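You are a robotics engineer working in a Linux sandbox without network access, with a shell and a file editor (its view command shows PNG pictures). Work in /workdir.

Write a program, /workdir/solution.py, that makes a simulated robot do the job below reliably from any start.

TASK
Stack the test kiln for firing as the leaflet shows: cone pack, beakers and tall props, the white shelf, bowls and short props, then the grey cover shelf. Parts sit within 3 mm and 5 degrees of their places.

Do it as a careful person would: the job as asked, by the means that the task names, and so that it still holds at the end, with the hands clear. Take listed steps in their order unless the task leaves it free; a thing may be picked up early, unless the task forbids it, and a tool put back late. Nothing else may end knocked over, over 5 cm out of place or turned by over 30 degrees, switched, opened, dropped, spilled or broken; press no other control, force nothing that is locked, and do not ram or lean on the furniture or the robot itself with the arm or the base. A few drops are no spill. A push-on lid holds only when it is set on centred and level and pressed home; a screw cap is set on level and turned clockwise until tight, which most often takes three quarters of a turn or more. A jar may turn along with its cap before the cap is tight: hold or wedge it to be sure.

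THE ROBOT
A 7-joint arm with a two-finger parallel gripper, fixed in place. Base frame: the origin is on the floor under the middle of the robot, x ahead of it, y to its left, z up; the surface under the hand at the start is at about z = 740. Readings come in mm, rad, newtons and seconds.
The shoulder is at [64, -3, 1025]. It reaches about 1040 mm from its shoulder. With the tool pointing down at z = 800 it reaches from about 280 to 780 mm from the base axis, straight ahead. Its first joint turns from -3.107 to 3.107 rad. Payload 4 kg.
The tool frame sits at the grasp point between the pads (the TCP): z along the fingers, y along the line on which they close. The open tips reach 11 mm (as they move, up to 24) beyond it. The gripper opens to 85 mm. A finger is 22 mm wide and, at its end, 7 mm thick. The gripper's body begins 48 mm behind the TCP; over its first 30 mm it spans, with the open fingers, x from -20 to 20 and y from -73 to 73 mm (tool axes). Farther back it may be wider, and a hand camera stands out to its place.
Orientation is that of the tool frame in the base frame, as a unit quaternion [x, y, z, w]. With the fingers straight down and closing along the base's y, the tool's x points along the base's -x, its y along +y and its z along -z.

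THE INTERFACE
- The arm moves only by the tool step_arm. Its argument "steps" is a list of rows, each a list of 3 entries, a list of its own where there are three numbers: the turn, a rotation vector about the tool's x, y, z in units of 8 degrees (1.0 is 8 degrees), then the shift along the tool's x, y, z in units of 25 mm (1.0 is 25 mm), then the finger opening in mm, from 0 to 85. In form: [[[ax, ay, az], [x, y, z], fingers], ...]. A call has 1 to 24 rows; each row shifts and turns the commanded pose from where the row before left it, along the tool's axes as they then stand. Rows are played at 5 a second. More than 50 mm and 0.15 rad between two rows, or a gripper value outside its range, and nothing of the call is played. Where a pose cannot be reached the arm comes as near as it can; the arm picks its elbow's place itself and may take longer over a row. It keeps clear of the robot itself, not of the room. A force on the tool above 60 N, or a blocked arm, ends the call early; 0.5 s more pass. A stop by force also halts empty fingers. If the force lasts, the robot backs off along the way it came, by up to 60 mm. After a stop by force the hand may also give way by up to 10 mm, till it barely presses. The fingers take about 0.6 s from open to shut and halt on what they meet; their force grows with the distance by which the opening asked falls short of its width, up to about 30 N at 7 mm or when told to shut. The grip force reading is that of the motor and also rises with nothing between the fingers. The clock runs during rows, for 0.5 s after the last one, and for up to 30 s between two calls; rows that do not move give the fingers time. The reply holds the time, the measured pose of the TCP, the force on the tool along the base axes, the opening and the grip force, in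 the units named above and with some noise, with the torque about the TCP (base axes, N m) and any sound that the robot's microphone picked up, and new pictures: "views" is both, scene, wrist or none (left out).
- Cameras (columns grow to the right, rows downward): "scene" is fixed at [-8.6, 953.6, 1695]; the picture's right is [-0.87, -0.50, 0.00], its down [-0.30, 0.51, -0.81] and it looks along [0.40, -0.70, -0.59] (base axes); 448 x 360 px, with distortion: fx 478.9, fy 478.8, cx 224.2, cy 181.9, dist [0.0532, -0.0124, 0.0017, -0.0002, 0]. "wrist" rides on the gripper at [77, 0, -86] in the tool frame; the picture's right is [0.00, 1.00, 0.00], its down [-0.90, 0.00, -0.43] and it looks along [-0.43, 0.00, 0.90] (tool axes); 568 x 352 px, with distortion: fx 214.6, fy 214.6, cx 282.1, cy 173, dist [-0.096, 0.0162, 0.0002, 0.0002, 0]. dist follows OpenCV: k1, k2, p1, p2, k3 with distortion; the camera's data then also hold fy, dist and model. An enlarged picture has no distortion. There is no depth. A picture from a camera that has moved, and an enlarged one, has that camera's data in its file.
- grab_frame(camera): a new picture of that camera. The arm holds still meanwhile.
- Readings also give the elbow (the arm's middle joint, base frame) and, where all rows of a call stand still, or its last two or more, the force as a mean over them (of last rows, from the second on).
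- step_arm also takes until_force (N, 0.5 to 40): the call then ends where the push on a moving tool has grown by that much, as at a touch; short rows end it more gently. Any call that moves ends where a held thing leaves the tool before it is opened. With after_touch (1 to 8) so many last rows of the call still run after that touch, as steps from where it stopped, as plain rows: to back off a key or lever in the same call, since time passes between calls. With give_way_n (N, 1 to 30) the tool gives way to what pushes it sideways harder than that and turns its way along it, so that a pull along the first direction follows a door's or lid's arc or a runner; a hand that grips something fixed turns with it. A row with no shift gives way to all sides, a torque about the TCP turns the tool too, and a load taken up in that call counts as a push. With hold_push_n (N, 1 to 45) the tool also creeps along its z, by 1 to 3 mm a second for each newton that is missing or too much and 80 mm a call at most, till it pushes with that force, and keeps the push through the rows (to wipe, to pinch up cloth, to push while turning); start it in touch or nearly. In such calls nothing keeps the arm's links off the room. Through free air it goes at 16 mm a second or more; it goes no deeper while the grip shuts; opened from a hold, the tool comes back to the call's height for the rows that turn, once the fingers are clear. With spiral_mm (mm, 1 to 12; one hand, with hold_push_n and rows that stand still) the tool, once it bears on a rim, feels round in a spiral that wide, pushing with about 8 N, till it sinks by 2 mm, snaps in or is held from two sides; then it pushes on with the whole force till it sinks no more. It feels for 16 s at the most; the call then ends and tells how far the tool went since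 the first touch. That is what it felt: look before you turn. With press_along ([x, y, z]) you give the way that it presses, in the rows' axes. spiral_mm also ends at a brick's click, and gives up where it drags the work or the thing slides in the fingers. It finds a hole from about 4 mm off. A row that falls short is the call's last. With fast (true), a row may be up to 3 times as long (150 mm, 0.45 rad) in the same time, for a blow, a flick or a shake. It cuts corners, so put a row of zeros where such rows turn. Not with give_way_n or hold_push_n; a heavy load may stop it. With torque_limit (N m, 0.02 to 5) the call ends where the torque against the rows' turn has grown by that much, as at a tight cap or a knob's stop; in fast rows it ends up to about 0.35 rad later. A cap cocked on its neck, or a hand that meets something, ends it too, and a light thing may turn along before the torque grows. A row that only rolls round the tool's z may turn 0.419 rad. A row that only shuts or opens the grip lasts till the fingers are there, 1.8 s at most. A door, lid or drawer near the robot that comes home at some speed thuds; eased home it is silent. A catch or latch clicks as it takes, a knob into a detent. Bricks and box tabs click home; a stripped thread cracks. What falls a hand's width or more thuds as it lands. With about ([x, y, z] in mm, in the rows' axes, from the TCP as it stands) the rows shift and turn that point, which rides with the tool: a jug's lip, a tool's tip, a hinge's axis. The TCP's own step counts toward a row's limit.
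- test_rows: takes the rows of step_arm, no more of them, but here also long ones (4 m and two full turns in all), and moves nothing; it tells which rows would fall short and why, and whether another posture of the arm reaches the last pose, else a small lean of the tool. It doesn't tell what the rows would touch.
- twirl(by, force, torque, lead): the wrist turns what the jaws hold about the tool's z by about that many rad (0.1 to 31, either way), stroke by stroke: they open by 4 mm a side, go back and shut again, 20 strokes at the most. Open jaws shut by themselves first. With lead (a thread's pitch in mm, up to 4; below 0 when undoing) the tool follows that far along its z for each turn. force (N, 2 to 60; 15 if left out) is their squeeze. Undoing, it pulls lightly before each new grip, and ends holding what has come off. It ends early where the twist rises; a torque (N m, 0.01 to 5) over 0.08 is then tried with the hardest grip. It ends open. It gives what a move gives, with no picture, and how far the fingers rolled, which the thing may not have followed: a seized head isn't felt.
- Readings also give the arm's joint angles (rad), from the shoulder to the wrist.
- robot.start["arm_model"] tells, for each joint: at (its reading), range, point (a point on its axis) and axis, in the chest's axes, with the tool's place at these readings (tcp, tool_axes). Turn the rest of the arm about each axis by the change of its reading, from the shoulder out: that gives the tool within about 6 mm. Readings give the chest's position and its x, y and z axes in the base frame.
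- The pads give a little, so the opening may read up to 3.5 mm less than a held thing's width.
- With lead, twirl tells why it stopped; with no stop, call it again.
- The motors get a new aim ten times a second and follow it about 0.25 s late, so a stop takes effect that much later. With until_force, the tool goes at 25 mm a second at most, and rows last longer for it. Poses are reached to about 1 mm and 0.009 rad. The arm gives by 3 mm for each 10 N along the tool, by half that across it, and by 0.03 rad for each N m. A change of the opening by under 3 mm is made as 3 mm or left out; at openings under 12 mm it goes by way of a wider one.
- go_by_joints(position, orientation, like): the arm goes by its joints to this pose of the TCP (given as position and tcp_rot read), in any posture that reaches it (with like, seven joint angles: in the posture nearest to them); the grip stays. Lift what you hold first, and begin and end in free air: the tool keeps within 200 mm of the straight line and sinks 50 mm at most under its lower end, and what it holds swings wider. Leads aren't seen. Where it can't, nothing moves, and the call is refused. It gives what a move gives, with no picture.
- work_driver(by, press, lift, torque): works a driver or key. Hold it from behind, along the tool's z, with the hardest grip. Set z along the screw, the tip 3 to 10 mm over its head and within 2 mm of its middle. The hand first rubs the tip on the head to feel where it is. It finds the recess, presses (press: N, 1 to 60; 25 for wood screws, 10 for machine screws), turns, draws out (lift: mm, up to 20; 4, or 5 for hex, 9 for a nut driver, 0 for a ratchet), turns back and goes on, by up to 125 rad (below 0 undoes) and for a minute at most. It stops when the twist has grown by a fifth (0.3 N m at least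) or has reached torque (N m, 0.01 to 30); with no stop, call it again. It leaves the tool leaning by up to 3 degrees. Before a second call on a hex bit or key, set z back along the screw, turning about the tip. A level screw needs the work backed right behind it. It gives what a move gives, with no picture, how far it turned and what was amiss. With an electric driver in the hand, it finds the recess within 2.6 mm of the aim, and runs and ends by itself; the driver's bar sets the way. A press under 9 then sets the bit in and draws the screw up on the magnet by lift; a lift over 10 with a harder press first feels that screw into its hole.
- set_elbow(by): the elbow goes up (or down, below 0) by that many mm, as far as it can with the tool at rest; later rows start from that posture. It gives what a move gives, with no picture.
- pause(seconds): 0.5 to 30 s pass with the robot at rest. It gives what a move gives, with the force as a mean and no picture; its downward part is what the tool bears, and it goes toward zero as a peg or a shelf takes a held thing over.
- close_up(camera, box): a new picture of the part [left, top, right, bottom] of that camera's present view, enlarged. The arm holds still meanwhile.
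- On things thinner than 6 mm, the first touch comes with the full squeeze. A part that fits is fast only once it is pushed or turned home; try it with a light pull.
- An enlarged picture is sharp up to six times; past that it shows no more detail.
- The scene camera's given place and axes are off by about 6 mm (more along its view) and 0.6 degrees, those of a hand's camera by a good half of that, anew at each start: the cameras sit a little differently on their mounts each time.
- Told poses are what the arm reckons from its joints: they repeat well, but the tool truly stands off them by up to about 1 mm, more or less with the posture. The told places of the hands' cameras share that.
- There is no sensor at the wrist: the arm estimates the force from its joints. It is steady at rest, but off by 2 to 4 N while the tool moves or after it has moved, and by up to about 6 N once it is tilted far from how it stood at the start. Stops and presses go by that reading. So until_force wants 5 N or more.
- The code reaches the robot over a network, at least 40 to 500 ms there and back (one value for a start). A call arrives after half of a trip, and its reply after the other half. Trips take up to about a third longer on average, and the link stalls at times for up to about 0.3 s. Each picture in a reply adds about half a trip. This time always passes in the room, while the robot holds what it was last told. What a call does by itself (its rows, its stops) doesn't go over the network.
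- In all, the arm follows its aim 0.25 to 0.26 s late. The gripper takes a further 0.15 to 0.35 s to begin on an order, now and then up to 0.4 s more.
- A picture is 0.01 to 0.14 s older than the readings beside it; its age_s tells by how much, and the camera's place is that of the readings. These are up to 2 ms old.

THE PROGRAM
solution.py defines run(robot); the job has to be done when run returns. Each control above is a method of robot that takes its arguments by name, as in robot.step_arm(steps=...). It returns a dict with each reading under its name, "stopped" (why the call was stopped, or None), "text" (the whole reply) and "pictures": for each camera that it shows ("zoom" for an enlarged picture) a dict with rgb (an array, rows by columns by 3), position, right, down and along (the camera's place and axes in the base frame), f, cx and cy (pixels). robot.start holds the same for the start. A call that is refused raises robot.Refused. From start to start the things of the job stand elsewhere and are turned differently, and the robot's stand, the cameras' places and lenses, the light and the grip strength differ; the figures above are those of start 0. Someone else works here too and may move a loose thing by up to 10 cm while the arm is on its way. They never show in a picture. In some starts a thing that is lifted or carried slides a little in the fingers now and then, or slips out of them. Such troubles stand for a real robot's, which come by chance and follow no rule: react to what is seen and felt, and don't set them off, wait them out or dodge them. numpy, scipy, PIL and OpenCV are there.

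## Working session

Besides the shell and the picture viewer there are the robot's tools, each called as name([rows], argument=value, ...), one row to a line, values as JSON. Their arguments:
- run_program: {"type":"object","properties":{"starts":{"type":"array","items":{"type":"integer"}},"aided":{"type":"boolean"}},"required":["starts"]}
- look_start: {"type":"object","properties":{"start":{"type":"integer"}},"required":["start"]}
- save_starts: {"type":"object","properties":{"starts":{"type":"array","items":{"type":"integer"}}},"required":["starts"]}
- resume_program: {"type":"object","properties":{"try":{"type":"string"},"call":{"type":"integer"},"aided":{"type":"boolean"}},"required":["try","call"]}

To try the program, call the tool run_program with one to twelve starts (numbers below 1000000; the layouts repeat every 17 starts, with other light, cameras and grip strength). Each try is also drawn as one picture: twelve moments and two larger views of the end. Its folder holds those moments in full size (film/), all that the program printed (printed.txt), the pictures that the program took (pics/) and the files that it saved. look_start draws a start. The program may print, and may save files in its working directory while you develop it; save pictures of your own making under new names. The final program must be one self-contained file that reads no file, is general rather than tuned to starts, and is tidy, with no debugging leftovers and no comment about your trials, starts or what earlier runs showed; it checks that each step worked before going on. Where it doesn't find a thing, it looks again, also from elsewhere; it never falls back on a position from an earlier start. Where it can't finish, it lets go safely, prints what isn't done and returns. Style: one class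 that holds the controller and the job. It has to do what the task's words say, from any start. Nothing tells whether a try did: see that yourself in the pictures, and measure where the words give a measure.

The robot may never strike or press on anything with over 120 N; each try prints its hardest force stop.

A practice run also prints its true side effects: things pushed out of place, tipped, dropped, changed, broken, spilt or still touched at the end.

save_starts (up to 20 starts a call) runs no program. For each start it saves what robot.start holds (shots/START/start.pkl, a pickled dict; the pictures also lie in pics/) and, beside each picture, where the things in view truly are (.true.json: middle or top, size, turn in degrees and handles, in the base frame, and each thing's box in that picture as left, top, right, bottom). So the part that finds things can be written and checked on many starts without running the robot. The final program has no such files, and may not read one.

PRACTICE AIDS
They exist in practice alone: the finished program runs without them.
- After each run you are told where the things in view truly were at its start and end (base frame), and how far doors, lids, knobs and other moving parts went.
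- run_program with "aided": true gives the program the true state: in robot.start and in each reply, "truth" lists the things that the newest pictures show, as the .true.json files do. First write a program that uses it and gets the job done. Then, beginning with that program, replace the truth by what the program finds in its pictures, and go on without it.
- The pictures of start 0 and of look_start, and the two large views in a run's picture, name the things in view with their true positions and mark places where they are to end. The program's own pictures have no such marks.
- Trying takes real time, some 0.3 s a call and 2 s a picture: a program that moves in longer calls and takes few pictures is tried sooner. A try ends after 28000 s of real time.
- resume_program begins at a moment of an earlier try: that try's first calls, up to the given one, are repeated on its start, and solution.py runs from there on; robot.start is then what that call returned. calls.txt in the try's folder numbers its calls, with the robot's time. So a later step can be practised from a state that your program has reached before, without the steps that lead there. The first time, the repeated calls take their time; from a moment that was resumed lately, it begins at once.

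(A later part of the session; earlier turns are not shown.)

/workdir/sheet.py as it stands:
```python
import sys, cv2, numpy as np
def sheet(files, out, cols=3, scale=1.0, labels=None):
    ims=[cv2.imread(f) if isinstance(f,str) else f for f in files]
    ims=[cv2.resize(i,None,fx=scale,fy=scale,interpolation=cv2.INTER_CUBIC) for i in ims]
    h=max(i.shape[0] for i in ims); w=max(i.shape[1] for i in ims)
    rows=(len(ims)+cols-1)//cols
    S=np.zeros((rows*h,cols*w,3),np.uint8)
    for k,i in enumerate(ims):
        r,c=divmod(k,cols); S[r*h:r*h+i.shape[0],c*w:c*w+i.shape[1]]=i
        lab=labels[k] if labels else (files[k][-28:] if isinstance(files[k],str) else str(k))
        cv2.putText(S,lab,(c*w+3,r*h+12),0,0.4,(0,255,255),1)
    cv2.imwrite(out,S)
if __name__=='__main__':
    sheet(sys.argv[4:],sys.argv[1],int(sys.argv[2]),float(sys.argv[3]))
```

View /workdir/v/a.png

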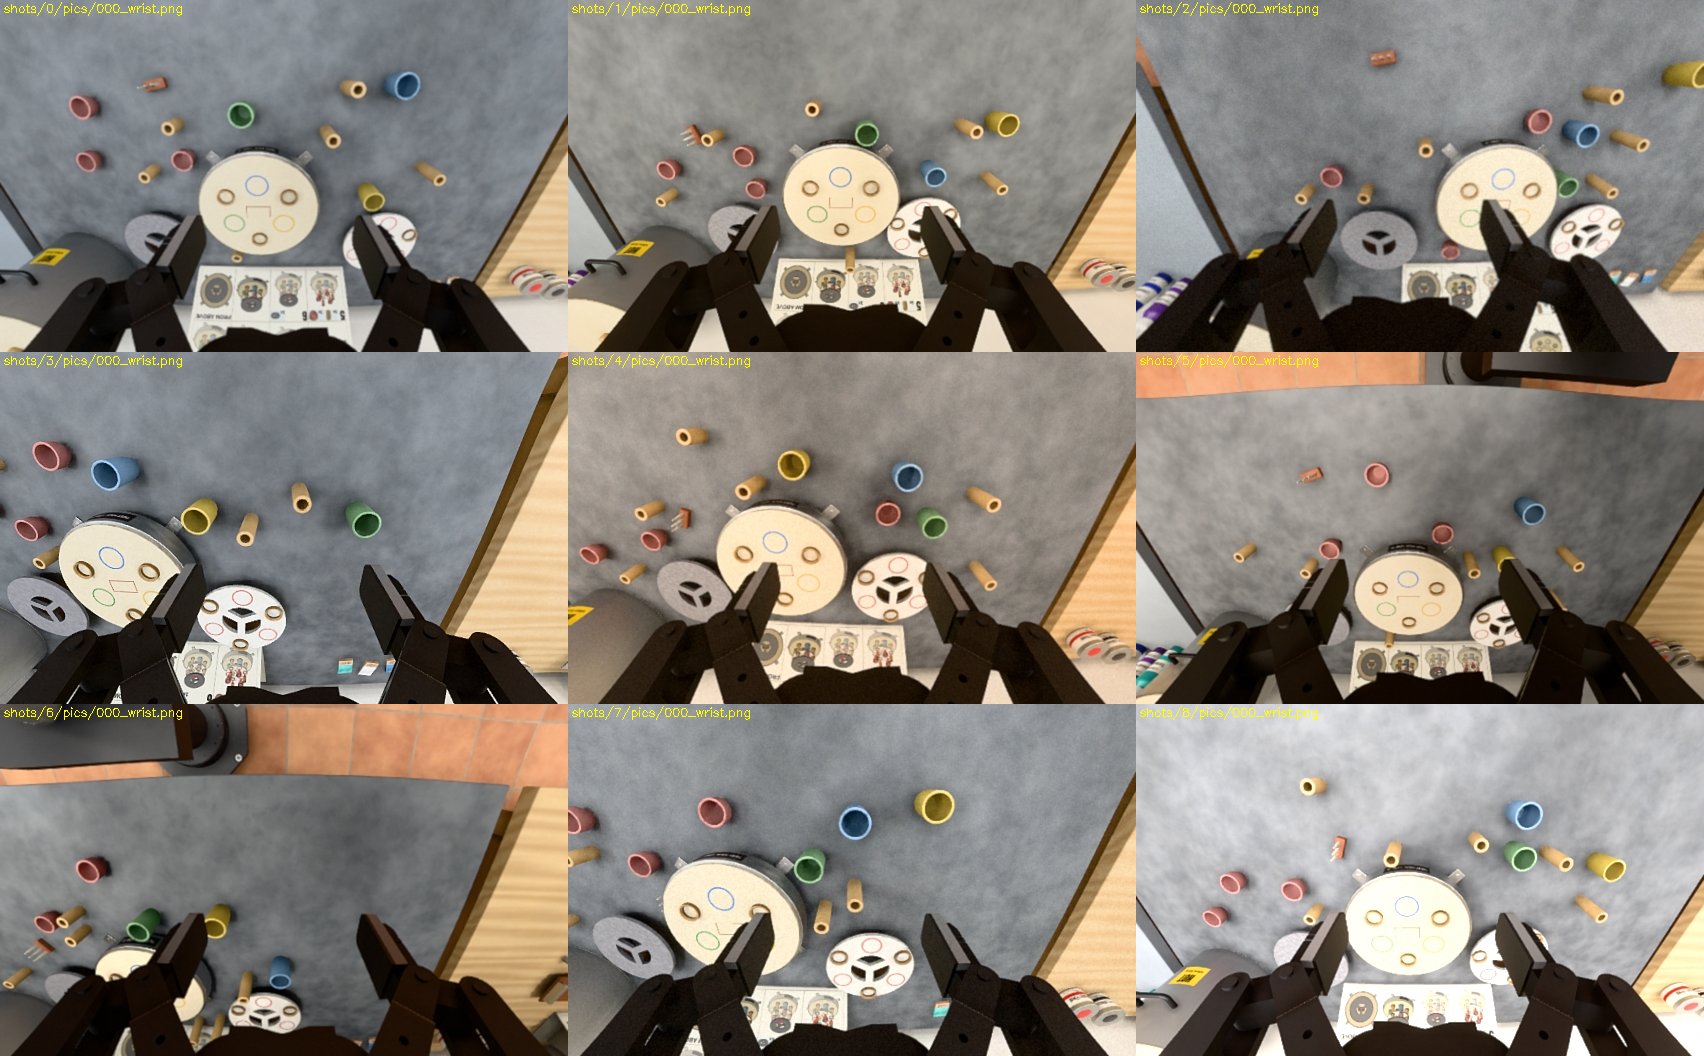

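View /workdir/v/b.png

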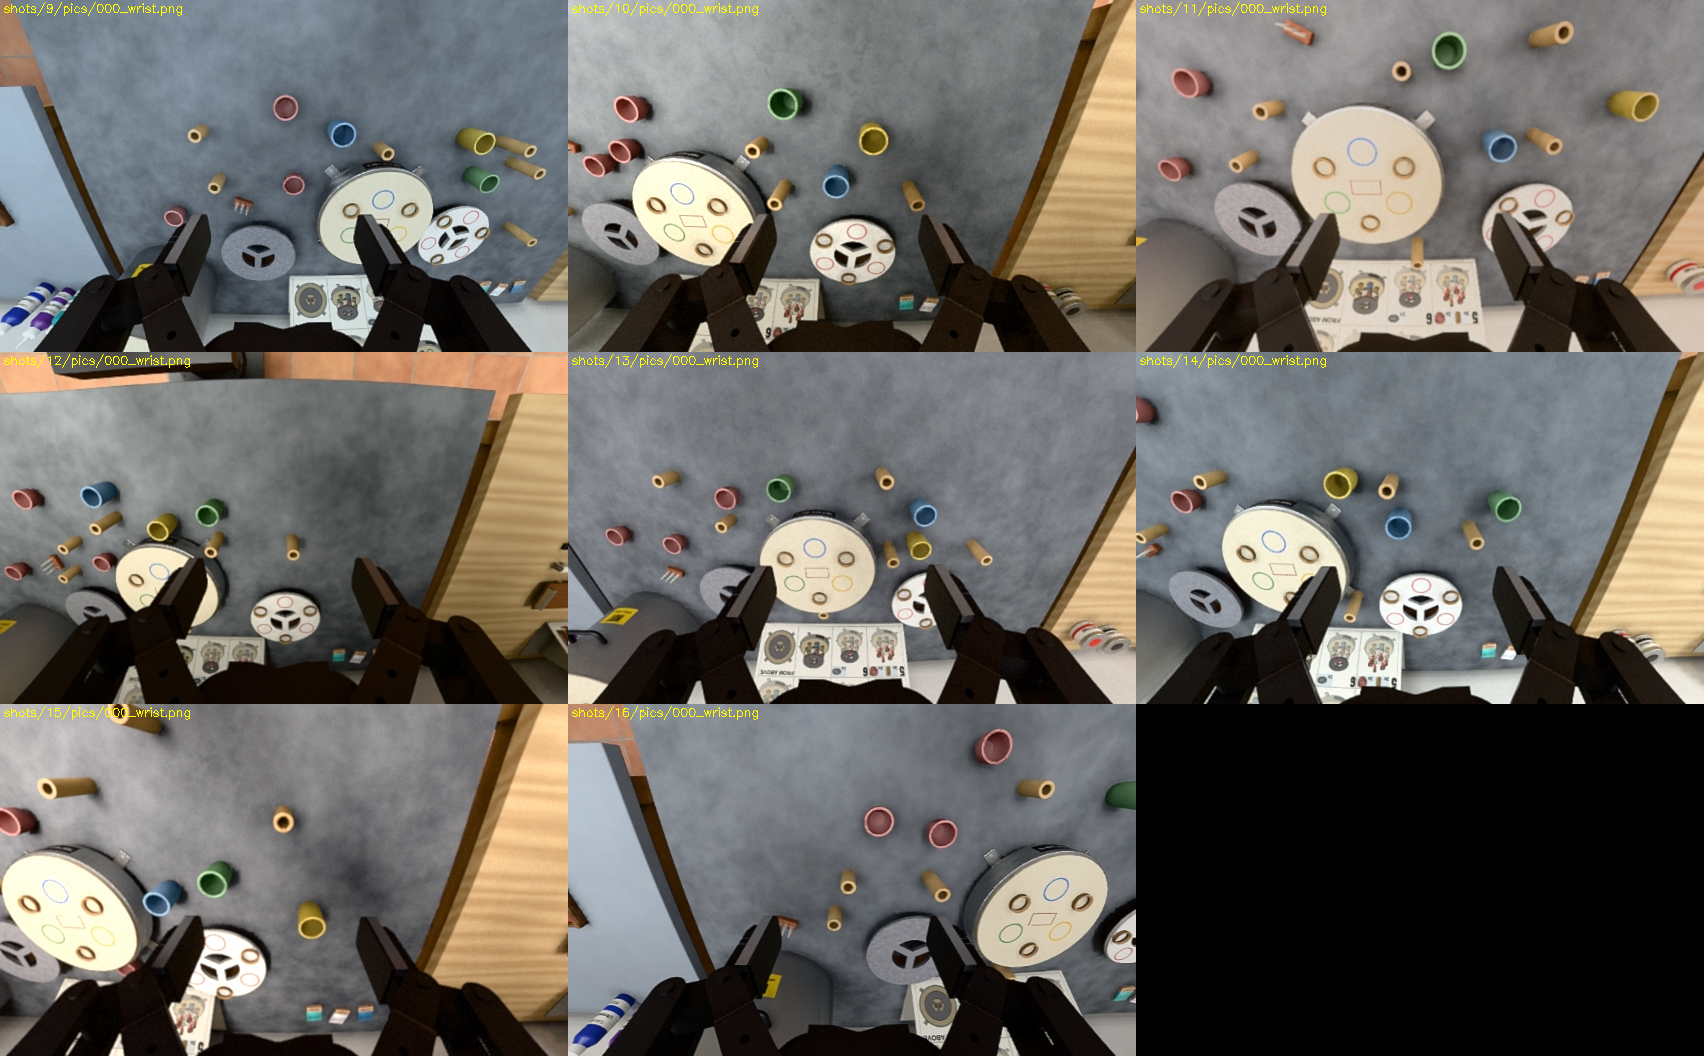

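View /workdir/v/c.png

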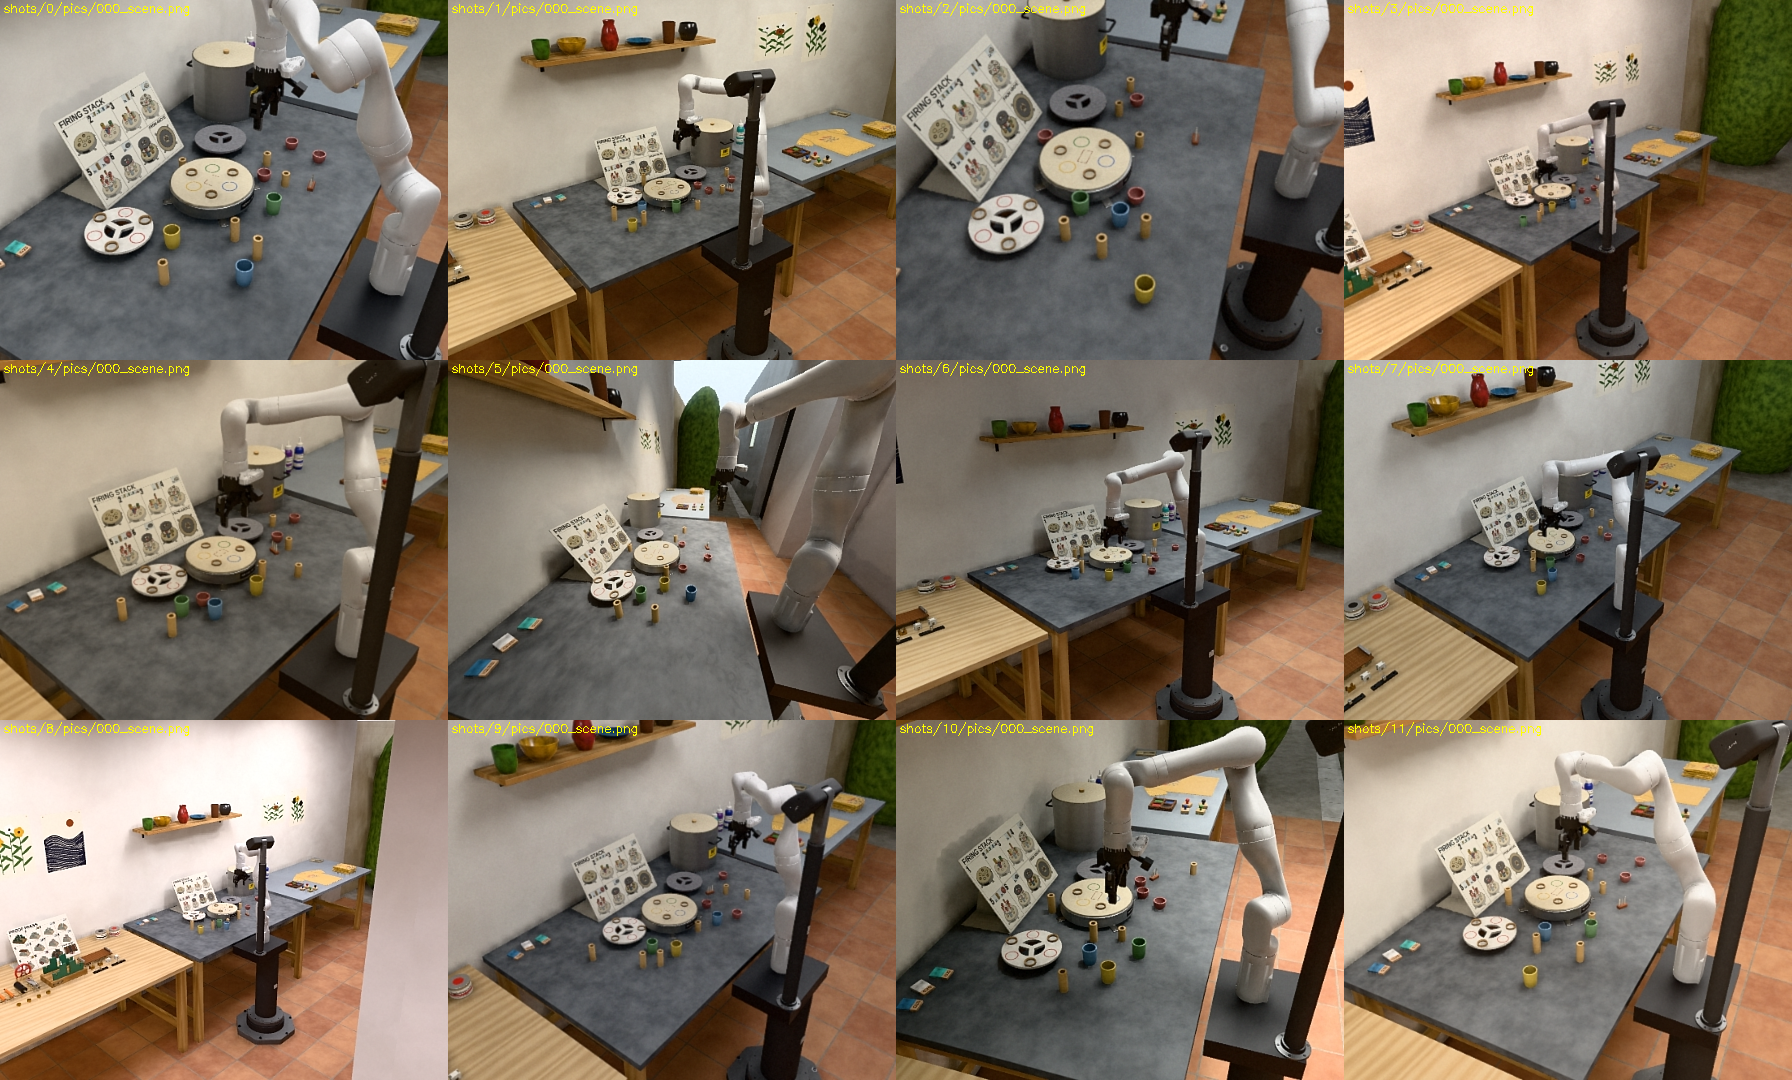

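View /workdir/v/d.png

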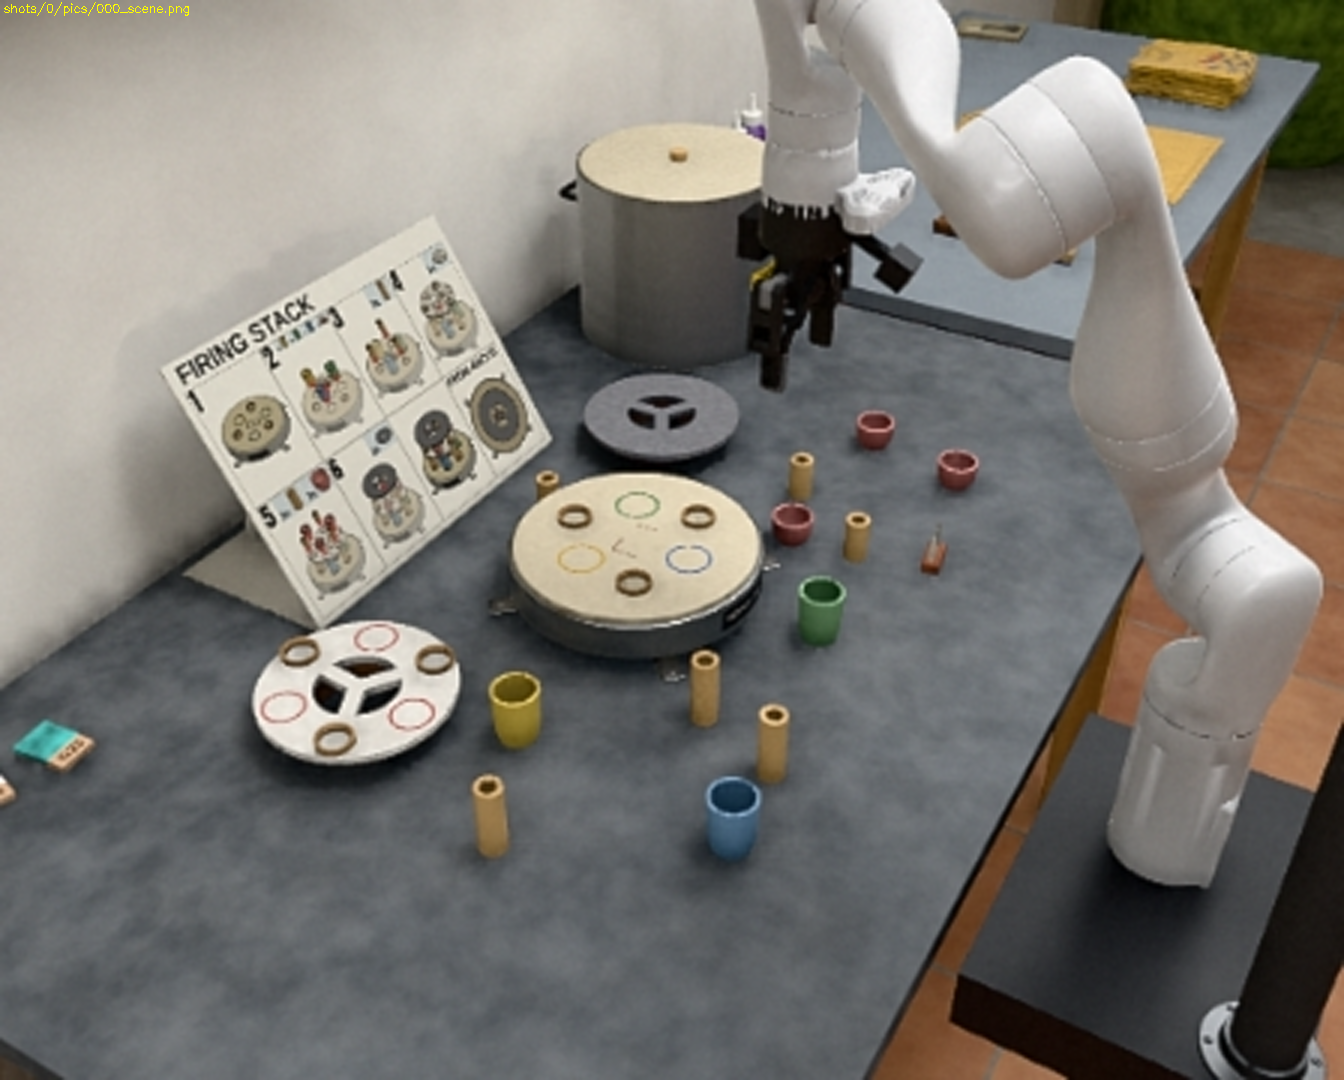

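```bash
cd /workdir; python3 -c "
import pickle,json,numpy as np
for s in range(17):
    d=pickle.load(open(f'shots/{s}/start.pkl','rb'))
    w=d['pictures']['wrist']
    print('==',s,d['position'],d['tcp_rot'],d['joint angles'],'\n   wrist',w['rgb'].shape,w['f'],w['cx'],w['cy'],w['dist'],np.round(w['position']-d['position'],1),w['along'], w['right'], d['pictures']['scene']['position'], d['pictures']['scene']['f'], d['chest position'])
    T={}
    for c in ('scene','wrist'):
        for t in json.load(open(f'shots/{s}/pics/000_{c}.true.json'))['things']:
            T[(t['name'],tuple(t['centre']))]=t
    print('   ','; '.join(f\"{k[0][:7]} {int(k[1][0])},{int(k[1][1])},{int(k[1][2])}\"+(f\" y{t['yaw']}\" if 'shelf' in k[0] or 'cone' in k[0] else '') for k,t in sorted(T.items())))
    print('   ',set((t['name'],tuple(t['size'])) for t in T.values()) if s<3 else '')
"
```

```text
== 0 [444.8, -31.8, 1097.8] [0.0, 1.0, 0.0, 0.001] [0.92, 0.559, 1.695, 1.527, -0.557, 1.672, -2.407] 
   wrist (352, 568, 3) 214.6 282.1 173.0 [-0.096   0.0162  0.0002  0.0002  0.    ] [-77.7   0.   86.1] [ 0.4311  0.0012 -0.9023] [-5.0e-04  1.0e+00  1.1e-03] [  -8.6  953.6 1695. ] 478.9 [-0.1, -0.1, 1025.0]
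    blue be 380,188,769; cone pa 381,-277,763 y100.0; green b 436,-103,769; grey co 765,-345,771 y-90.0; short k 460,-246,765; short k 565,-323,765; short k 795,-144,765; small p 417,-435,756; small p 534,-239,756; small p 535,-467,756; tall ki 389,96,777; tall ki 477,63,777; tall ki 556,294,777; white k 761,224,774 y-95.0; yellow  618,171,769
    {('yellow beaker', (46.0, 44.0, 58.0)), ('small pink bowl', (46.0, 44.0, 32.0)), ('green beaker', (46.0, 44.0, 58.0)), ('tall kiln prop', (26.0, 25.0, 74.0)), ('cone pack', (44.0, 20.0, 46.0)), ('grey cover shelf', (190.0, 187.0, 16.0)), ('short kiln prop', (26.0, 25.0, 50.0)), ('white kiln shelf', (190.0, 187.0, 23.0)), ('blue beaker', (46.0, 44.0, 58.0))}
== 1 [450.2, 90.4, 1113.5] [0.0, 1.0, 0.001, -0.001] [-0.539, 0.407, -1.171, 1.381, 0.372, 1.593, 2.55] 
   wrist (352, 568, 3) 214.6 282.1 173.0 [-0.096   0.0162  0.0002  0.0002  0.    ] [-76.    0.6  86.2] [ 0.4296  0.0013 -0.903 ] [-1.3e-03  1.0e+00  8.0e-04] [-1262.7  1430.5  1989.5] 478.9 [0.2, -0.0, 1024.7]
    blue be 577,275,769; cone pa 495,-263,763 y19.0; green b 485,123,769; grey co 763,-194,771 y-88.0; short k 438,18,765; short k 496,-208,765; short k 652,-382,765; small p 541,-146,756; small p 574,-349,756; small p 625,-134,756; tall ki 473,334,777; tall ki 601,428,777; tall ki 844,91,777; white k 740,281,774 y-79.0; yellow  461,408,769
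    {('yellow beaker', (46.0, 44.0, 58.0)), ('small pink bowl', (46.0, 44.0, 32.0)), ('green beaker', (46.0, 44.0, 58.0)), ('tall kiln prop', (26.0, 25.0, 74.0)), ('cone pack', (44.0, 20.0, 46.0)), ('grey cover shelf', (190.0, 187.0, 16.0)), ('short kiln prop', (26.0, 25.0, 50.0)), ('white kiln shelf', (190.0, 187.0, 23.0)), ('blue beaker', (46.0, 44.0, 58.0))}
== 2 [456.5, -57.4, 1082.4] [0.0, 1.0, 0.0, 0.001] [2.084, -0.763, 1.367, 1.525, 0.757, 1.744, 2.512] 
   wrist (352, 568, 3) 214.6 282.1 173.0 [-0.096   0.0162  0.0002  0.0002  0.    ] [-76.2  -0.6  86.1] [ 4.311e-01  5.000e-04 -9.023e-01] [-1.e-04  1.e+00  6.e-04] [ 240.3 1049.  1742.3] 478.9 [0.1, 0.0, 1024.6]
    blue be 485,275,769; cone pa 359,-113,763 y-81.0; green b 598,269,769; grey co 765,-145,771 y-90.0; short k 521,-34,765; short k 629,-165,765; short k 632,-304,765; small p 466,186,756; small p 588,-235,756; small p 805,36,756; tall ki 410,295,777; tall ki 496,389,777; tall ki 604,366,777; white k 756,390,774 y-89.0; yellow  363,470,769
    {('yellow beaker', (46.0, 44.0, 58.0)), ('small pink bowl', (46.0, 44.0, 32.0)), ('green beaker', (46.0, 44.0, 58.0)), ('tall kiln prop', (26.0, 25.0, 74.0)), ('cone pack', (44.0, 20.0, 46.0)), ('grey cover shelf', (190.0, 187.0, 16.0)), ('short kiln prop', (26.0, 25.0, 50.0)), ('white kiln shelf', (190.0, 187.0, 23.0)), ('blue beaker', (46.0, 44.0, 58.0))}
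== 3 [443.0, 122.7, 1013.8] [0.0, 1.0, 0.0, 0.0] [-0.251, 0.349, -0.761, 1.646, 0.251, 1.248, 2.581] 
   wrist (352, 568, 3) 214.6 282.1 173.0 [-0.096   0.0162  0.0002  0.0002  0.    ] [-77.9  -0.3  86.4] [ 0.4305  0.0016 -0.9026] [-5.0e-04  1.0e+00  1.5e-03] [-1374.3  2137.5  2106.9] 478.9 [-0.1, 0.1, 1024.8]
    blue be 431,-140,769; green b 510,253,769; grey co 744,-432,771 y-88.0; shelf r 749,35,755 y-97.0; short k 414,-402,765; short k 602,-361,765; small p 402,-260,756; small p 499,-468,756; small p 538,-374,756; tall ki 471,150,777; tall ki 526,66,777; tall ki 802,-115,777; white k 749,35,774 y-97.0; yellow  505,-12,769
    
== 4 [455.7, 61.9, 1055.9] [0.0, 1.0, 0.0, 0.0] [-0.609, 0.421, -1.121, 1.545, 0.38, 1.417, 2.606] 
   wrist (352, 568, 3) 214.6 282.1 173.0 [-0.096   0.0162  0.0002  0.0002  0.    ] [-76.5  -1.3  86.1] [ 4.304e-01 -7.000e-04 -9.026e-01] [ 3.e-04  1.e+00 -6.e-04] [-372.5 1053.5 1696.2] 478.9 [-0.1, -0.1, 1024.6]
    blue be 455,157,769; cone pa 550,-294,763 y-22.0; green b 544,215,769; grey co 736,-312,771 y-90.0; shelf r 711,161,755 y-91.0; short k 386,-213,765; short k 523,-351,765; short k 690,-474,765; small p 530,132,756; small p 595,-375,756; small p 637,-564,756; tall ki 474,-114,777; tall ki 495,306,777; tall ki 671,354,777; white k 711,161,774 y-91.0; yellow  436,-33,769
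    
== 5 [331.4, -255.7, 1096.3] [-0.002, 1.0, -0.001, 0.0] [-0.658, 0.141, 0.12, 1.543, -0.016, 1.457, -2.36] 
   wrist (352, 568, 3) 214.6 282.1 173.0 [-0.096   0.0162  0.0002  0.0002  0.    ] [-75.7  -0.7  86. ] [ 4.306e-01 -3.000e-04 -9.026e-01] [-0.0026  1.     -0.0016] [ 401.   495.  1298.6] 164.9 [0.0, -0.1, 1024.8]
    blue be 418,-28,769; cone pa 353,-477,763 y109.0; green b 623,19,769; grey co 765,-545,771 y-90.0; short k 532,-679,765; short k 574,-522,765; short k 836,-341,765; small p 349,-337,756; small p 477,-204,756; small p 520,-460,756; tall ki 537,102,777; tall ki 550,-136,777; tall ki 679,110,777; white k 765,-15,774 y-90.0; yellow  541,-57,769
    
== 6 [271.0, 379.0, 1026.1] [0.0, 1.0, 0.0, 0.0] [1.026, 0.321, -0.045, 1.536, 0.016, 1.285, 2.066] 
   wrist (352, 568, 3) 214.6 282.1 173.0 [-0.096   0.0162  0.0002  0.0002  0.    ] [-77.4   1.2  86.1] [ 0.4284 -0.001  -0.9036] [ 3.e-04  1.e+00 -9.e-04] [-1410.2  1880.8  1792.7] 478.9 [0.1, 0.1, 1024.8]
    blue be 593,377,769; cone pa 567,-231,763 y29.0; green b 464,99,769; grey co 722,-175,771 y-106.0; short k 455,-76,765; short k 507,-83,765; short k 669,-349,765; small p 346,15,756; small p 476,-152,756; small p 523,-391,756; tall ki 639,295,777; tall ki 824,202,777; tall ki 843,136,777; white k 765,335,774 y-90.0; yellow  449,253,769
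    
== 7 [463.8, 39.5, 1017.5] [0.0, 1.0, 0.0, 0.0] [-0.744, 0.719, -1.517, 1.62, 0.721, 1.497, 2.323] 
   wrist (352, 568, 3) 214.6 282.1 173.0 [-0.096   0.0162  0.0002  0.0002  0.    ] [-76.   -0.3  86.3] [ 0.4302  0.0018 -0.9027] [-0.0013  1.      0.0014] [-794.5 1580.1 2183.7] 478.9 [-0.1, -0.1, 1024.9]
    blue be 450,48,769; cone pa 601,-322,763 y179.0; green b 522,-24,769; grey co 734,-456,771 y-98.0; shelf r 765,85,755 y-90.0; short k 504,-579,765; short k 506,-471,765; short k 674,-625,765; small p 436,-175,756; small p 440,-449,756; small p 525,-345,756; tall ki 578,49,777; tall ki 624,-8,777; tall ki 809,-202,777; white k 765,85,774 y-90.0; yellow  426,163,769
    
== 8 [422.2, -154.3, 1063.2] [-0.002, 1.0, 0.0, 0.0] [0.166, 0.234, 0.733, 1.588, -0.159, 1.381, -2.555] 
   wrist (352, 568, 3) 214.6 282.1 173.0 [-0.096   0.0162  0.0002  0.0002  0.    ] [-76.1   0.8  86.2] [ 0.4297  0.0022 -0.903 ] [-3.8e-03  1.0e+00  7.0e-04] [-1981.4  2610.5  2302.4] 478.9 [-0.0, 0.0, 1024.6]
    blue be 402,23,769; cone pa 474,-314,763 y-19.0; green b 478,31,769; grey co 761,-425,771 y-92.0; short k 358,-337,765; short k 456,-48,765; short k 620,-389,765; small p 545,-563,756; small p 561,-422,756; small p 640,-653,756; tall ki 475,-204,777; tall ki 481,102,777; tall ki 597,219,777; white k 740,62,774 y-69.0; yellow  499,220,769
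    
== 9 [416.7, -193.9, 1087.7] [-0.001, 1.0, -0.001, -0.002] [-0.021, 0.244, 0.632, 1.482, -0.141, 1.464, -2.485] 
   wrist (352, 568, 3) 214.6 282.1 173.0 [-0.096   0.0162  0.0002  0.0002  0.    ] [-76.6   1.2  86.5] [ 0.428   0.001  -0.9038] [-1.9e-03  1.0e+00  2.0e-04] [-535.  1475.7 2049.4] 478.9 [0.1, -0.0, 1024.7]
    blue be 439,-82,769; cone pa 619,-285,763 y70.0; green b 540,261,769; grey co 760,-253,771 y-95.0; short k 444,-358,765; short k 478,14,765; short k 555,-334,765; small p 396,-187,756; small p 558,-168,756; small p 649,-452,756; tall ki 458,305,777; tall ki 508,357,777; tall ki 705,453,777; white k 710,254,774 y-108.0; yellow  450,209,769
    
== 10 [458.6, 35.2, 1037.1] [0.001, 1.0, 0.001, 0.0] [-0.675, 0.436, -1.114, 1.592, 0.396, 1.363, 2.655] 
   wrist (352, 568, 3) 214.6 282.1 173.0 [-0.096   0.0162  0.0002  0.0002  0.    ] [-77.2   1.   86.4] [ 0.4302 -0.0011 -0.9027] [ 0.0023  1.     -0.    ] [ 112.  1097.5 1733.3] 478.9 [-0.1, 0.0, 1024.7]
    blue be 560,12,769; cone pa 492,-562,763 y67.0; green b 420,-64,769; grey co 712,-513,771 y-71.0; shelf r 746,42,755 y-97.0; short k 348,-649,765; short k 497,-129,765; short k 664,-678,765; small p 422,-360,756; small p 501,-412,756; small p 532,-490,756; tall ki 587,-96,777; tall ki 589,155,777; tall ki 792,-214,777; white k 746,42,774 y-97.0; yellow  478,74,769
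    
== 11 [535.2, -93.6, 1037.4] [-0.001, 1.0, 0.0, 0.0] [0.239, 0.483, 0.719, 1.351, -0.314, 1.422, -2.672] 
   wrist (352, 568, 3) 214.6 282.1 173.0 [-0.096   0.0162  0.0002  0.0002  0.    ] [-75.4  -0.5  86.4] [ 4.299e-01 -3.000e-04 -9.029e-01] [-7.e-04  1.e+00 -7.e-04] [-140.2 1246.1 1802.9] 478.9 [0.2, -0.0, 1024.9]
    blue be 570,45,769; cone pa 398,-275,763 y-119.0; green b 432,-50,769; grey co 741,-429,771 y-96.0; shelf r 744,139,755 y-104.0; short k 458,-115,765; short k 512,-340,765; short k 604,-417,765; small p 455,-639,756; small p 463,-475,756; small p 622,-589,756; tall ki 405,96,777; tall ki 560,121,777; tall ki 816,-91,777; white k 744,139,774 y-104.0; yellow  495,274,769
    
== 12 [345.9, 303.2, 1101.0] [0.0, 1.0, 0.001, 0.0] [0.85, 0.246, 0.054, 1.396, -0.014, 1.499, 2.346] 
   wrist (352, 568, 3) 214.6 282.1 173.0 [-0.096   0.0162  0.0002  0.0002  0.    ] [-76.3   1.1  86. ] [ 0.4307  0.0022 -0.9025] [-9.e-04  1.e+00  2.e-03] [ 401.4 -496.5 1457. ] 201.3 [-0.1, 0.0, 1024.7]
    blue be 394,-85,769; cone pa 595,-322,763 y-173.0; green b 437,156,769; grey co 765,-245,771 y-90.0; short k 527,-226,765; short k 619,-272,765; short k 793,33,765; small p 405,-293,756; small p 580,-155,756; small p 619,-450,756; tall ki 459,-88,777; tall ki 513,156,777; tall ki 519,329,777; white k 757,315,774 y-89.0; yellow  471,43,769
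    
== 13 [416.3, 195.5, 1100.7] [0.0, 1.0, 0.0, 0.0] [0.101, 0.265, -0.538, 1.412, 0.136, 1.501, 2.51] 
   wrist (352, 568, 3) 214.6 282.1 173.0 [-0.096   0.0162  0.0002  0.0002  0.    ] [-77.2  -1.   86.6] [ 4.302e-01 -1.000e-04 -9.028e-01] [-1.1e-03  1.0e+00 -7.0e-04] [-598.8 1163.7 1961.9] 478.9 [-0.0, 0.0, 1024.9]
    blue be 505,345,769; cone pa 685,-281,763 y68.0; green b 451,61,769; grey co 741,-108,771 y-95.0; short k 428,-190,765; short k 531,-80,765; short k 790,123,765; small p 474,-65,756; small p 565,-387,756; small p 588,-234,756; tall ki 433,261,777; tall ki 604,493,777; tall ki 606,286,777; white k 760,398,774 y-86.0; yellow  586,347,769
    
== 14 [458.1, 292.0, 1056.0] [0.0, 1.0, 0.0, 0.0] [0.565, 0.452, -0.106, 1.244, 0.047, 1.447, 2.475] 
   wrist (352, 568, 3) 214.6 282.1 173.0 [-0.096   0.0162  0.0002  0.0002  0.    ] [-77.9   0.4  85.9] [ 4.310e-01 -7.000e-04 -9.023e-01] [-2.e-04  1.e+00 -1.e-03] [-1568.1  2324.3  2023.7] 478.9 [0.1, -0.0, 1024.7]
    blue be 548,258,769; cone pa 634,-360,763 y-62.0; green b 513,448,769; grey co 765,-245,771 y-90.0; shelf r 764,299,755 y-91.0; short k 461,-100,765; short k 577,-302,765; small p 335,-206,756; small p 469,-399,756; small p 504,-180,756; tall ki 477,244,777; tall ki 571,396,777; tall ki 758,144,777; white k 764,299,774 y-91.0; yellow  471,161,769
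    
== 15 [484.9, 212.0, 1006.7] [0.001, 1.0, 0.0, 0.0] [0.038, 0.518, -0.688, 1.421, 0.33, 1.319, 2.396] 
   wrist (352, 568, 3) 214.6 282.1 173.0 [-0.096   0.0162  0.0002  0.0002  0.    ] [-77.4  -0.6  86.1] [ 0.4304 -0.0021 -0.9026] [ 0.0011  1.     -0.0017] [-671.6 1283.5 2042. ] 478.9 [0.0, -0.0, 1024.8]
    blue be 599,4,769; green b 561,105,769; grey co 757,-397,771 y-95.0; shelf r 765,85,755 y-90.0; short k 570,-488,765; short k 584,-338,765; short k 592,-393,765; small p 460,-248,756; small p 618,-581,756; small p 794,-140,756; tall ki 333,27,777; tall ki 412,-100,777; tall ki 463,214,777; white k 765,85,774 y-90.0; yellow  643,264,769
    
== 16 [485.0, -244.8, 1018.3] [0.0, 1.0, 0.0, 0.0] [-0.143, 0.494, 0.627, 1.372, -0.288, 1.367, -2.372] 
   wrist (352, 568, 3) 214.6 282.1 173.0 [-0.096   0.0162  0.0002  0.0002  0.    ] [-76.5   1.1  86.2] [ 4.284e-01  2.000e-04 -9.035e-01] [9.e-04 1.e+00 7.e-04] [-336.3 1194.7 1915.8] 478.9 [-0.0, -0.0, 1024.9]
    blue be 508,445,769; cone pa 684,-378,763 y71.0; green b 414,228,769; grey co 743,-117,771 y-92.0; shelf r 743,-117,755 y-92.0; short k 414,44,765; short k 577,-249,765; short k 656,-275,765; small p 360,-38,756; small p 472,-202,756; small p 490,-97,756; tall ki 534,567,777; tall ki 578,-98,777; tall ki 797,106,777; white k 706,449,774 y-56.0; yellow  428,345,769
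    
```

```bash
cd /workdir; cat > solution.py <<'E'
import numpy as np, cv2
def run(robot):
    print({k:v for k,v in robot.start.items() if k not in('pictures','text','arm_model')})
    def cu(cam,box,name):
        r=robot.close_up(camera=cam,box=box)
        p=r['pictures']['zoom']
        print(name,{k:(v if k!='rgb' else v.shape) for k,v in p.items()})
        cv2.imwrite(name+'.png',p['rgb'][...,::-1])
    cu('scene',[50,70,190,210],'leaf')
    cu('scene',[55,105,120,170],'leaf1')
    cu('scene',[95,75,165,140],'leaf2')
    cu('scene',[75,140,145,210],'leaf3')
    cu('scene',[120,110,190,175],'leaf4')
    cu('scene',[160,150,265,230],'kiln')
    cu('scene',[80,200,160,262],'white')
    cu('scene',[190,118,250,160],'grey')
    cu('scene',[295,165,330,200],'cone')
    cu('wrist',[190,135,330,265],'kilnw')
E
```

```text
(no output)
```

run_program(starts=[0], aided=true)

```text
start 0: the program ran to its end; ended at 1 s after 10 calls; force stops 0; side effects: none; picture: runs/003_start0/film.png
truly, at the start (base frame, mm): tall kiln prop middle [477.0, 63.0, 777.0], turned -116.0 degrees; tall kiln prop middle [389.0, 96.0, 777.0], turned 32.0 degrees; tall kiln prop middle [556.0, 294.0, 777.0], turned 29.0 degrees; short kiln prop middle [460.0, -246.0, 765.0], turned 52.0 degrees; short kiln prop middle [565.0, -323.0, 765.0], turned 157.0 degrees; short kiln prop middle [795.0, -144.0, 765.0], turned -11.0 degrees; white kiln shelf middle [761.0, 224.0, 774.0], turned -95.0 degrees; grey cover shelf middle [765.0, -345.0, 771.0], turned -90.0 degrees; blue beaker middle [380.0, 188.0, 769.0], turned -5.0 degrees; small pink bowl middle [534.0, -239.0, 756.0], turned 86.0 degrees; green beaker middle [436.0, -103.0, 769.0], turned 58.0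 degrees; small pink bowl middle [417.0, -435.0, 756.0], turned 83.0 degrees; yellow beaker middle [618.0, 171.0, 769.0], turned 167.0 degrees; small pink bowl middle [535.0, -467.0, 756.0], turned -162.0 degrees; cone pack middle [381.0, -277.0, 763.0], turned 100.0 degrees
truly, at the end (base frame, mm): tall kiln prop middle [477.0, 63.0, 777.0], turned -116.0 degrees; tall kiln prop middle [389.0, 96.0, 777.0], turned 32.0 degrees; tall kiln prop middle [556.0, 294.0, 777.0], turned 29.0 degrees; short kiln prop middle [460.0, -246.0, 765.0], turned 52.0 degrees; short kiln prop middle [565.0, -323.0, 765.0], turned 157.0 degrees; short kiln prop middle [795.0, -144.0, 765.0], turned -11.0 degrees; white kiln shelf middle [761.0, 224.0, 774.0], turned -95.0 degrees; grey cover shelf middle [765.0, -345.0, 771.0], turned -90.0 degrees; blue beaker middle [380.0, 188.0, 769.0], turned -5.0 degrees; small pink bowl middle [534.0, -239.0, 756.0], turned 86.0 degrees; green beaker middle [436.0, -103.0, 769.0], turned 58.0 degrees; small pink bowl middle [417.0, -435.0, 756.0], turned 83.0 degrees; yellow beaker middle [618.0, 171.0, 769.0], turned 167.0 degrees; small pink bowl middle [535.0, -467.0, 756.0], turned -162.0 degrees; cone pack middle [381.0, -277.0, 763.0], turned 100.0 degrees
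-0.805 ]), 'along': array([ 0.4039, -0.6964, -0.5933]), 'f': 1228.1, 'cx': 489.5, 'cy': 286.3, 'age_s': 0.122, 'rgb': (358, 448, 3)}
leaf1 {'position': array([  -8.6,  953.6, 1695. ]), 'right': array([-0.8651, -0.5017,  0.    ]), 'down': array([-0.2976,  0.5132, -0.805 ]), 'along': array([ 0.4039, -0.6964, -0.5933]), 'f': 2647.8, 'cx': 975.6, 'cy': 424.1, 'age_s': 0.112, 'rgb': (358, 448, 3)}
leaf2 {'position': array([  -8.6,  953.6, 1695. ]), 'right': array([-0.8651, -0.5017,  0.    ]), 'down': array([-0.2976,  0.5132, -0.805 ]), 'along': array([ 0.4039, -0.6964, -0.5933]), 'f': 2647.8, 'cx': 742.9, 'cy': 589.7, 'age_s': 0.115, 'rgb': (358, 448, 3)}
leaf3 {'position': array([  -8.6,  953.6, 1695. ]), 'right': array([-0.8651, -0.5017,  0.    ]), 'down': array([-0.2976,  0.5132, -0.805 ]), 'along': array([ 0.4039, -0.6964, -0.5933]), 'f': 2457.6, 'cx': 807.6, 'cy': 214.6, 'age_s': 0.129, 'rgb': (358, 448, 3)}
leaf4 {'position': array([  -8.6,  953.6, 1695. ]), 'right': array([-0.8651, -0.5017,  0.    ]), 'down': array([-0.2976,  0.5132, -0.805 ]), 'along': array([ 0.4039, -0.6964, -0.5933]), 'f': 2641.2, 'cx': 604.6, 'cy': 396.2, 'age_s': 0.119, 'rgb': (358, 448, 3)}
kiln {'position': array([  -8.6,  953.6, 1695. ]), 'right': array([-0.8651, -0.5017,  0.    ]), 'down': array([-0.2976,  0.5132, -0.805 ]), 'along': array([ 0.4039, -0.6964, -0.5933]), 'f': 2044.0, 'cx': 273.8, 'cy': 144.5, 'age_s': 0.108, 'rgb': (358, 448, 3)}
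white {'position': array([  -8.6,  953.6, 1695. ]), 'right': array([-0.8651, -0.5017,  0.    ]), 'down': array([-0.2976,  0.5132, -0.805 ]), 'along': array([ 0.4039, -0.6964, -0.5933]), 'f': 2699.7, 'cx': 808.8, 'cy': -96.7, 'age_s': 0.098, 'rgb': (358, 448, 3)}
grey {'position': array([  -8.6,  953.6, 1695. ]), 'right': array([-0.8651, -0.5017,  0.    ]), 'down': array([-0.2976,  0.5132, -0.805 ]), 'along': array([ 0.4039, -0.6964, -0.5933]), 'f': 3572.9, 'cx': 255.3, 'cy': 499.4, 'age_s': 0.101, 'rgb': (358, 448, 3)}
cone {'position': array([  -8.6,  953.6, 1695. ]), 'right': array([-0.8651, -0.5017,  0.    ]), 'down': array([-0.2976,  0.5132, -0.805 ]), 'along': array([ 0.4039, -0.6964, -0.5933]), 'f': 4909.4, 'cx': -679.5, 'cy': 173.3, 'age_s': 0.115, 'rgb': (358, 448, 3)}
kilnw {'position': array([ 367.1,  -31.7, 1183.9]), 'right': array([-5.0e-04,  1.0e+00,  1.1e-03]), 'down': array([ 0.9023, -0.    ,  0.431 ]), 'along': array([ 0.431 ,  0.0012, -0.9024]), 'f': 561.5, 'cx': 344.8, 'cy': 101.4, 'age_s': 0.112, 'rgb': (351, 568, 3)}
```

```bash
cd /workdir; ls -R runs/003_start0; cat runs/003_start0/calls.txt; cat runs/003_start0/printed.txt | head -c 5000; R=runs/003_start0; python3 sheet.py v/a.png 2 2 $R/leaf{1,2,3,4}.png;  python3 sheet.py v/b.png 3 1.3 $R/{leaf,kiln,white,grey,cone,kilnw}.png
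```

```text
runs/003_start0:
calls.txt
cone.png
film
film.png
grey.png
kiln.png
kilnw.png
leaf.png
leaf1.png
leaf2.png
leaf3.png
leaf4.png
pics
printed.txt
solution.py
white.png

runs/003_start0/film:
00_0s.png
01_0s.png
02_0s.png
03_0s.png
04_0s.png
05_0s.png
06_1s.png
07_1s.png
08_1s.png
09_1s.png
10_1s.png
11_1s.png

runs/003_start0/pics:
000_scene.json
000_scene.png
000_wrist.json
000_wrist.png
001_zoom.json
001_zoom.png
002_zoom.json
002_zoom.png
003_zoom.json
003_zoom.png
004_zoom.json
004_zoom.png
005_zoom.json
005_zoom.png
006_zoom.json
006_zoom.png
007_zoom.json
007_zoom.png
008_zoom.json
008_zoom.png
009_zoom.json
009_zoom.png
010_zoom.json
010_zoom.png
1 0.1 s close_up
2 0.1 s close_up
3 0.2 s close_up
4 0.3 s close_up
5 0.4 s close_up
6 0.5 s close_up
7 0.6 s close_up
8 0.6 s close_up
9 0.7 s close_up
10 0.8 s close_up
{'stopped': None, 'time_s': 0.0, 'position': [444.8, -31.8, 1097.8], 'tcp_rot': [0.0, 1.0, 0.0, 0.001], 'wrist_force': [0.0, 0.0, 0.0], 'wrist_torque': [0.0, 0.0, 0.0], 'width': 85.1, 'gripper_force': 0.1, 'joint angles': [0.92, 0.559, 1.695, 1.527, -0.557, 1.672, -2.407], 'elbow': [208.0, 174.0, 1377.8], 'chest position': [-0.1, -0.1, 1025.0], 'chest axes': [[1.0, 0.0, 0.0], [0.0, 1.0, 0.0], [0.0, 0.0, 1.0]], 'truth': [{'name': 'tall kiln prop', 'centre': [477.0, 63.0, 777.0], 'size': [26.0, 25.0, 74.0], 'yaw': -116.0, 'tilt': 0, 'foot_top_z': [740.0, 814.0]}, {'name': 'tall kiln prop', 'centre': [389.0, 96.0, 777.0], 'size': [26.0, 25.0, 74.0], 'yaw': 32.0, 'tilt': 0, 'foot_top_z': [740.0, 814.0]}, {'name': 'tall kiln prop', 'centre': [556.0, 294.0, 777.0], 'size': [26.0, 25.0, 74.0], 'yaw': 29.0, 'tilt': 0, 'foot_top_z': [740.0, 814.0]}, {'name': 'short kiln prop', 'centre': [460.0, -246.0, 765.0], 'size': [26.0, 25.0, 50.0], 'yaw': 52.0, 'tilt':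 0, 'foot_top_z': [740.0, 790.0]}, {'name': 'short kiln prop', 'centre': [565.0, -323.0, 765.0], 'size': [26.0, 25.0, 50.0], 'yaw': 157.0, 'tilt': 0, 'foot_top_z': [740.0, 790.0]}, {'name': 'short kiln prop', 'centre': [795.0, -144.0, 765.0], 'size': [26.0, 25.0, 50.0], 'yaw': -11.0, 'tilt': 0, 'foot_top_z': [740.0, 790.0]}, {'name': 'white kiln shelf', 'centre': [761.0, 224.0, 774.0], 'size': [190.0, 187.0, 23.0], 'yaw': -95.0, 'tilt': 0, 'foot_top_z': [763.0, 786.0]}, {'name': 'grey cover shelf', 'centre': [765.0, -345.0, 771.0], 'size': [190.0, 187.0, 16.0], 'yaw': -90.0, 'tilt': 0, 'foot_top_z': [763.0, 779.0]}, {'name': 'blue beaker', 'centre': [380.0, 188.0, 769.0], 'size': [46.0, 44.0, 58.0], 'yaw': -5.0, 'tilt': 0, 'foot_top_z': [740.0, 798.0]}, {'name': 'small pink bowl', 'centre': [534.0, -239.0, 756.0], 'size': [46.0, 44.0, 32.0], 'yaw': 86.0, 'tilt': 0, 'foot_top_z': [740.0, 772.0]}, {'name': 'green beaker', 'centre': [436.0, -103.0, 769.0], 'size': [46.0, 44.0, 58.0], 'yaw': 58.0, 'tilt': 0, 'foot_top_z': [740.0, 798.0]}, {'name': 'small pink bowl', 'centre': [417.0, -435.0, 756.0], 'size': [46.0, 44.0, 32.0], 'yaw': 83.0, 'tilt': 0, 'foot_top_z': [740.0, 772.0]}, {'name': 'yellow beaker', 'centre': [618.0, 171.0, 769.0], 'size': [46.0, 44.0, 58.0], 'yaw': 167.0, 'tilt': 0, 'foot_top_z': [740.0, 798.0]}, {'name': 'small pink bowl', 'centre': [535.0, -467.0, 756.0], 'size': [46.0, 44.0, 32.0], 'yaw': -162.0, 'tilt': 0, 'foot_top_z': [740.0, 772.0]}, {'name': 'cone pack', 'centre': [381.0, -277.0, 763.0], 'size': [44.0, 20.0, 46.0], 'yaw': 100.0, 'tilt': 0, 'foot_top_z': [740.0, 786.0]}]}
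leaf {'position': array([  -8.6,  953.6, 1695. ]), 'right': array([-0.8651, -0.5017,  0.    ]), 'down': array([-0.2976,  0.5132, -0.805 ]), 'along': array([ 0.4039, -0.6964, -0.5933]), 'f': 1228.1, 'cx': 489.5, 'cy': 286.3, 'age_s': 0.122, 'rgb': (358, 448, 3)}
leaf1 {'position': array([  -8.6,  953.6, 1695. ]), 'right': array([-0.8651, -0.5017,  0.    ]), 'down': array([-0.2976,  0.5132, -0.805 ]), 'along': array([ 0.4039, -0.6964, -0.5933]), 'f': 2647.8, 'cx': 975.6, 'cy': 424.1, 'age_s': 0.112, 'rgb': (358, 448, 3)}
leaf2 {'position': array([  -8.6,  953.6, 1695. ]), 'right': array([-0.8651, -0.5017,  0.    ]), 'down': array([-0.2976,  0.5132, -0.805 ]), 'along': array([ 0.4039, -0.6964, -0.5933]), 'f': 2647.8, 'cx': 742.9, 'cy': 589.7, 'age_s': 0.115, 'rgb': (358, 448, 3)}
leaf3 {'position': array([  -8.6,  953.6, 1695. ]), 'right': array([-0.8651, -0.5017,  0.    ]), 'down': array([-0.2976,  0.5132, -0.805 ]), 'along': array([ 0.4039, -0.6964, -0.5933]), 'f': 2457.6, 'cx': 807.6, 'cy': 214.6, 'age_s': 0.129, 'rgb': (358, 448, 3)}
leaf4 {'position': array([  -8.6,  953.6, 1695. ]), 'right': array([-0.8651, -0.5017,  0.    ]), 'down': array([-0.2976,  0.5132, -0.805 ]), 'along': array([ 0.4039, -0.6964, -0.5933]), 'f': 2641.2, 'cx': 604.6, 'cy': 396.2, 'age_s': 0.119, 'rgb': (358, 448, 3)}
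kiln {'position': array([  -8.6,  953.6, 1695. ]), 'right': array([-0.8651, -0.5017,  0.    ]), 'down': array([-0.2976,  0.5132, -0.805 ]), 'along': array([ 0.4039, -0.6964, -0.5933]), 'f': 2044.0, 'cx': 273.8, 'cy': 144.5, 'age_s': 0.108, 'rgb': (358, 448, 3)}
white {'position': array([  -8.6,  953.6, 1695. ]), 'right': array([-0.8651, -0.5017,  0.    ]), 'down': array([-0.2976,  0.5132, -0.805 ]), 'along': array([ 0.4039, -0.6964, -0.5933]), 'f': 2699.7, 'cx': 808.8, 'cy': -96.7, 'age_s': 0.098, 'rgb': (358, 448, 3)}
grey {'position': array([  -8.6,  953.6, 1695. ]), 'right': array([-0.8651, -0.5017,  0.    ]), 'down': array([-0.2976,  0.5132, -0.805 ]), 'along': array([ 0.4039, -0.6964, -0.5933]), 'f': 3572.9, 'cx': 255.3, 'cy': 499.4, 'age_s': 0.101, 'rgb': (358, 448, 3)}
cone {'position': array([  -8.6,  953.6, 1695. ]), 'right': array([-0.8651, -0.5017,  0.    ]), 'down': array([-0.2976,  0.5132, -0.805 ]), 'along': array([ 0.4039, -0.6964, -0.5933]), 'f': 4909.4, 'cx': -679.5, 'cy': 173.3, 'age_s': 0.115, 'rgb': (358, 448, 3)}
kilnw {'position': array([ 367.1,  -31.7, 1183
```

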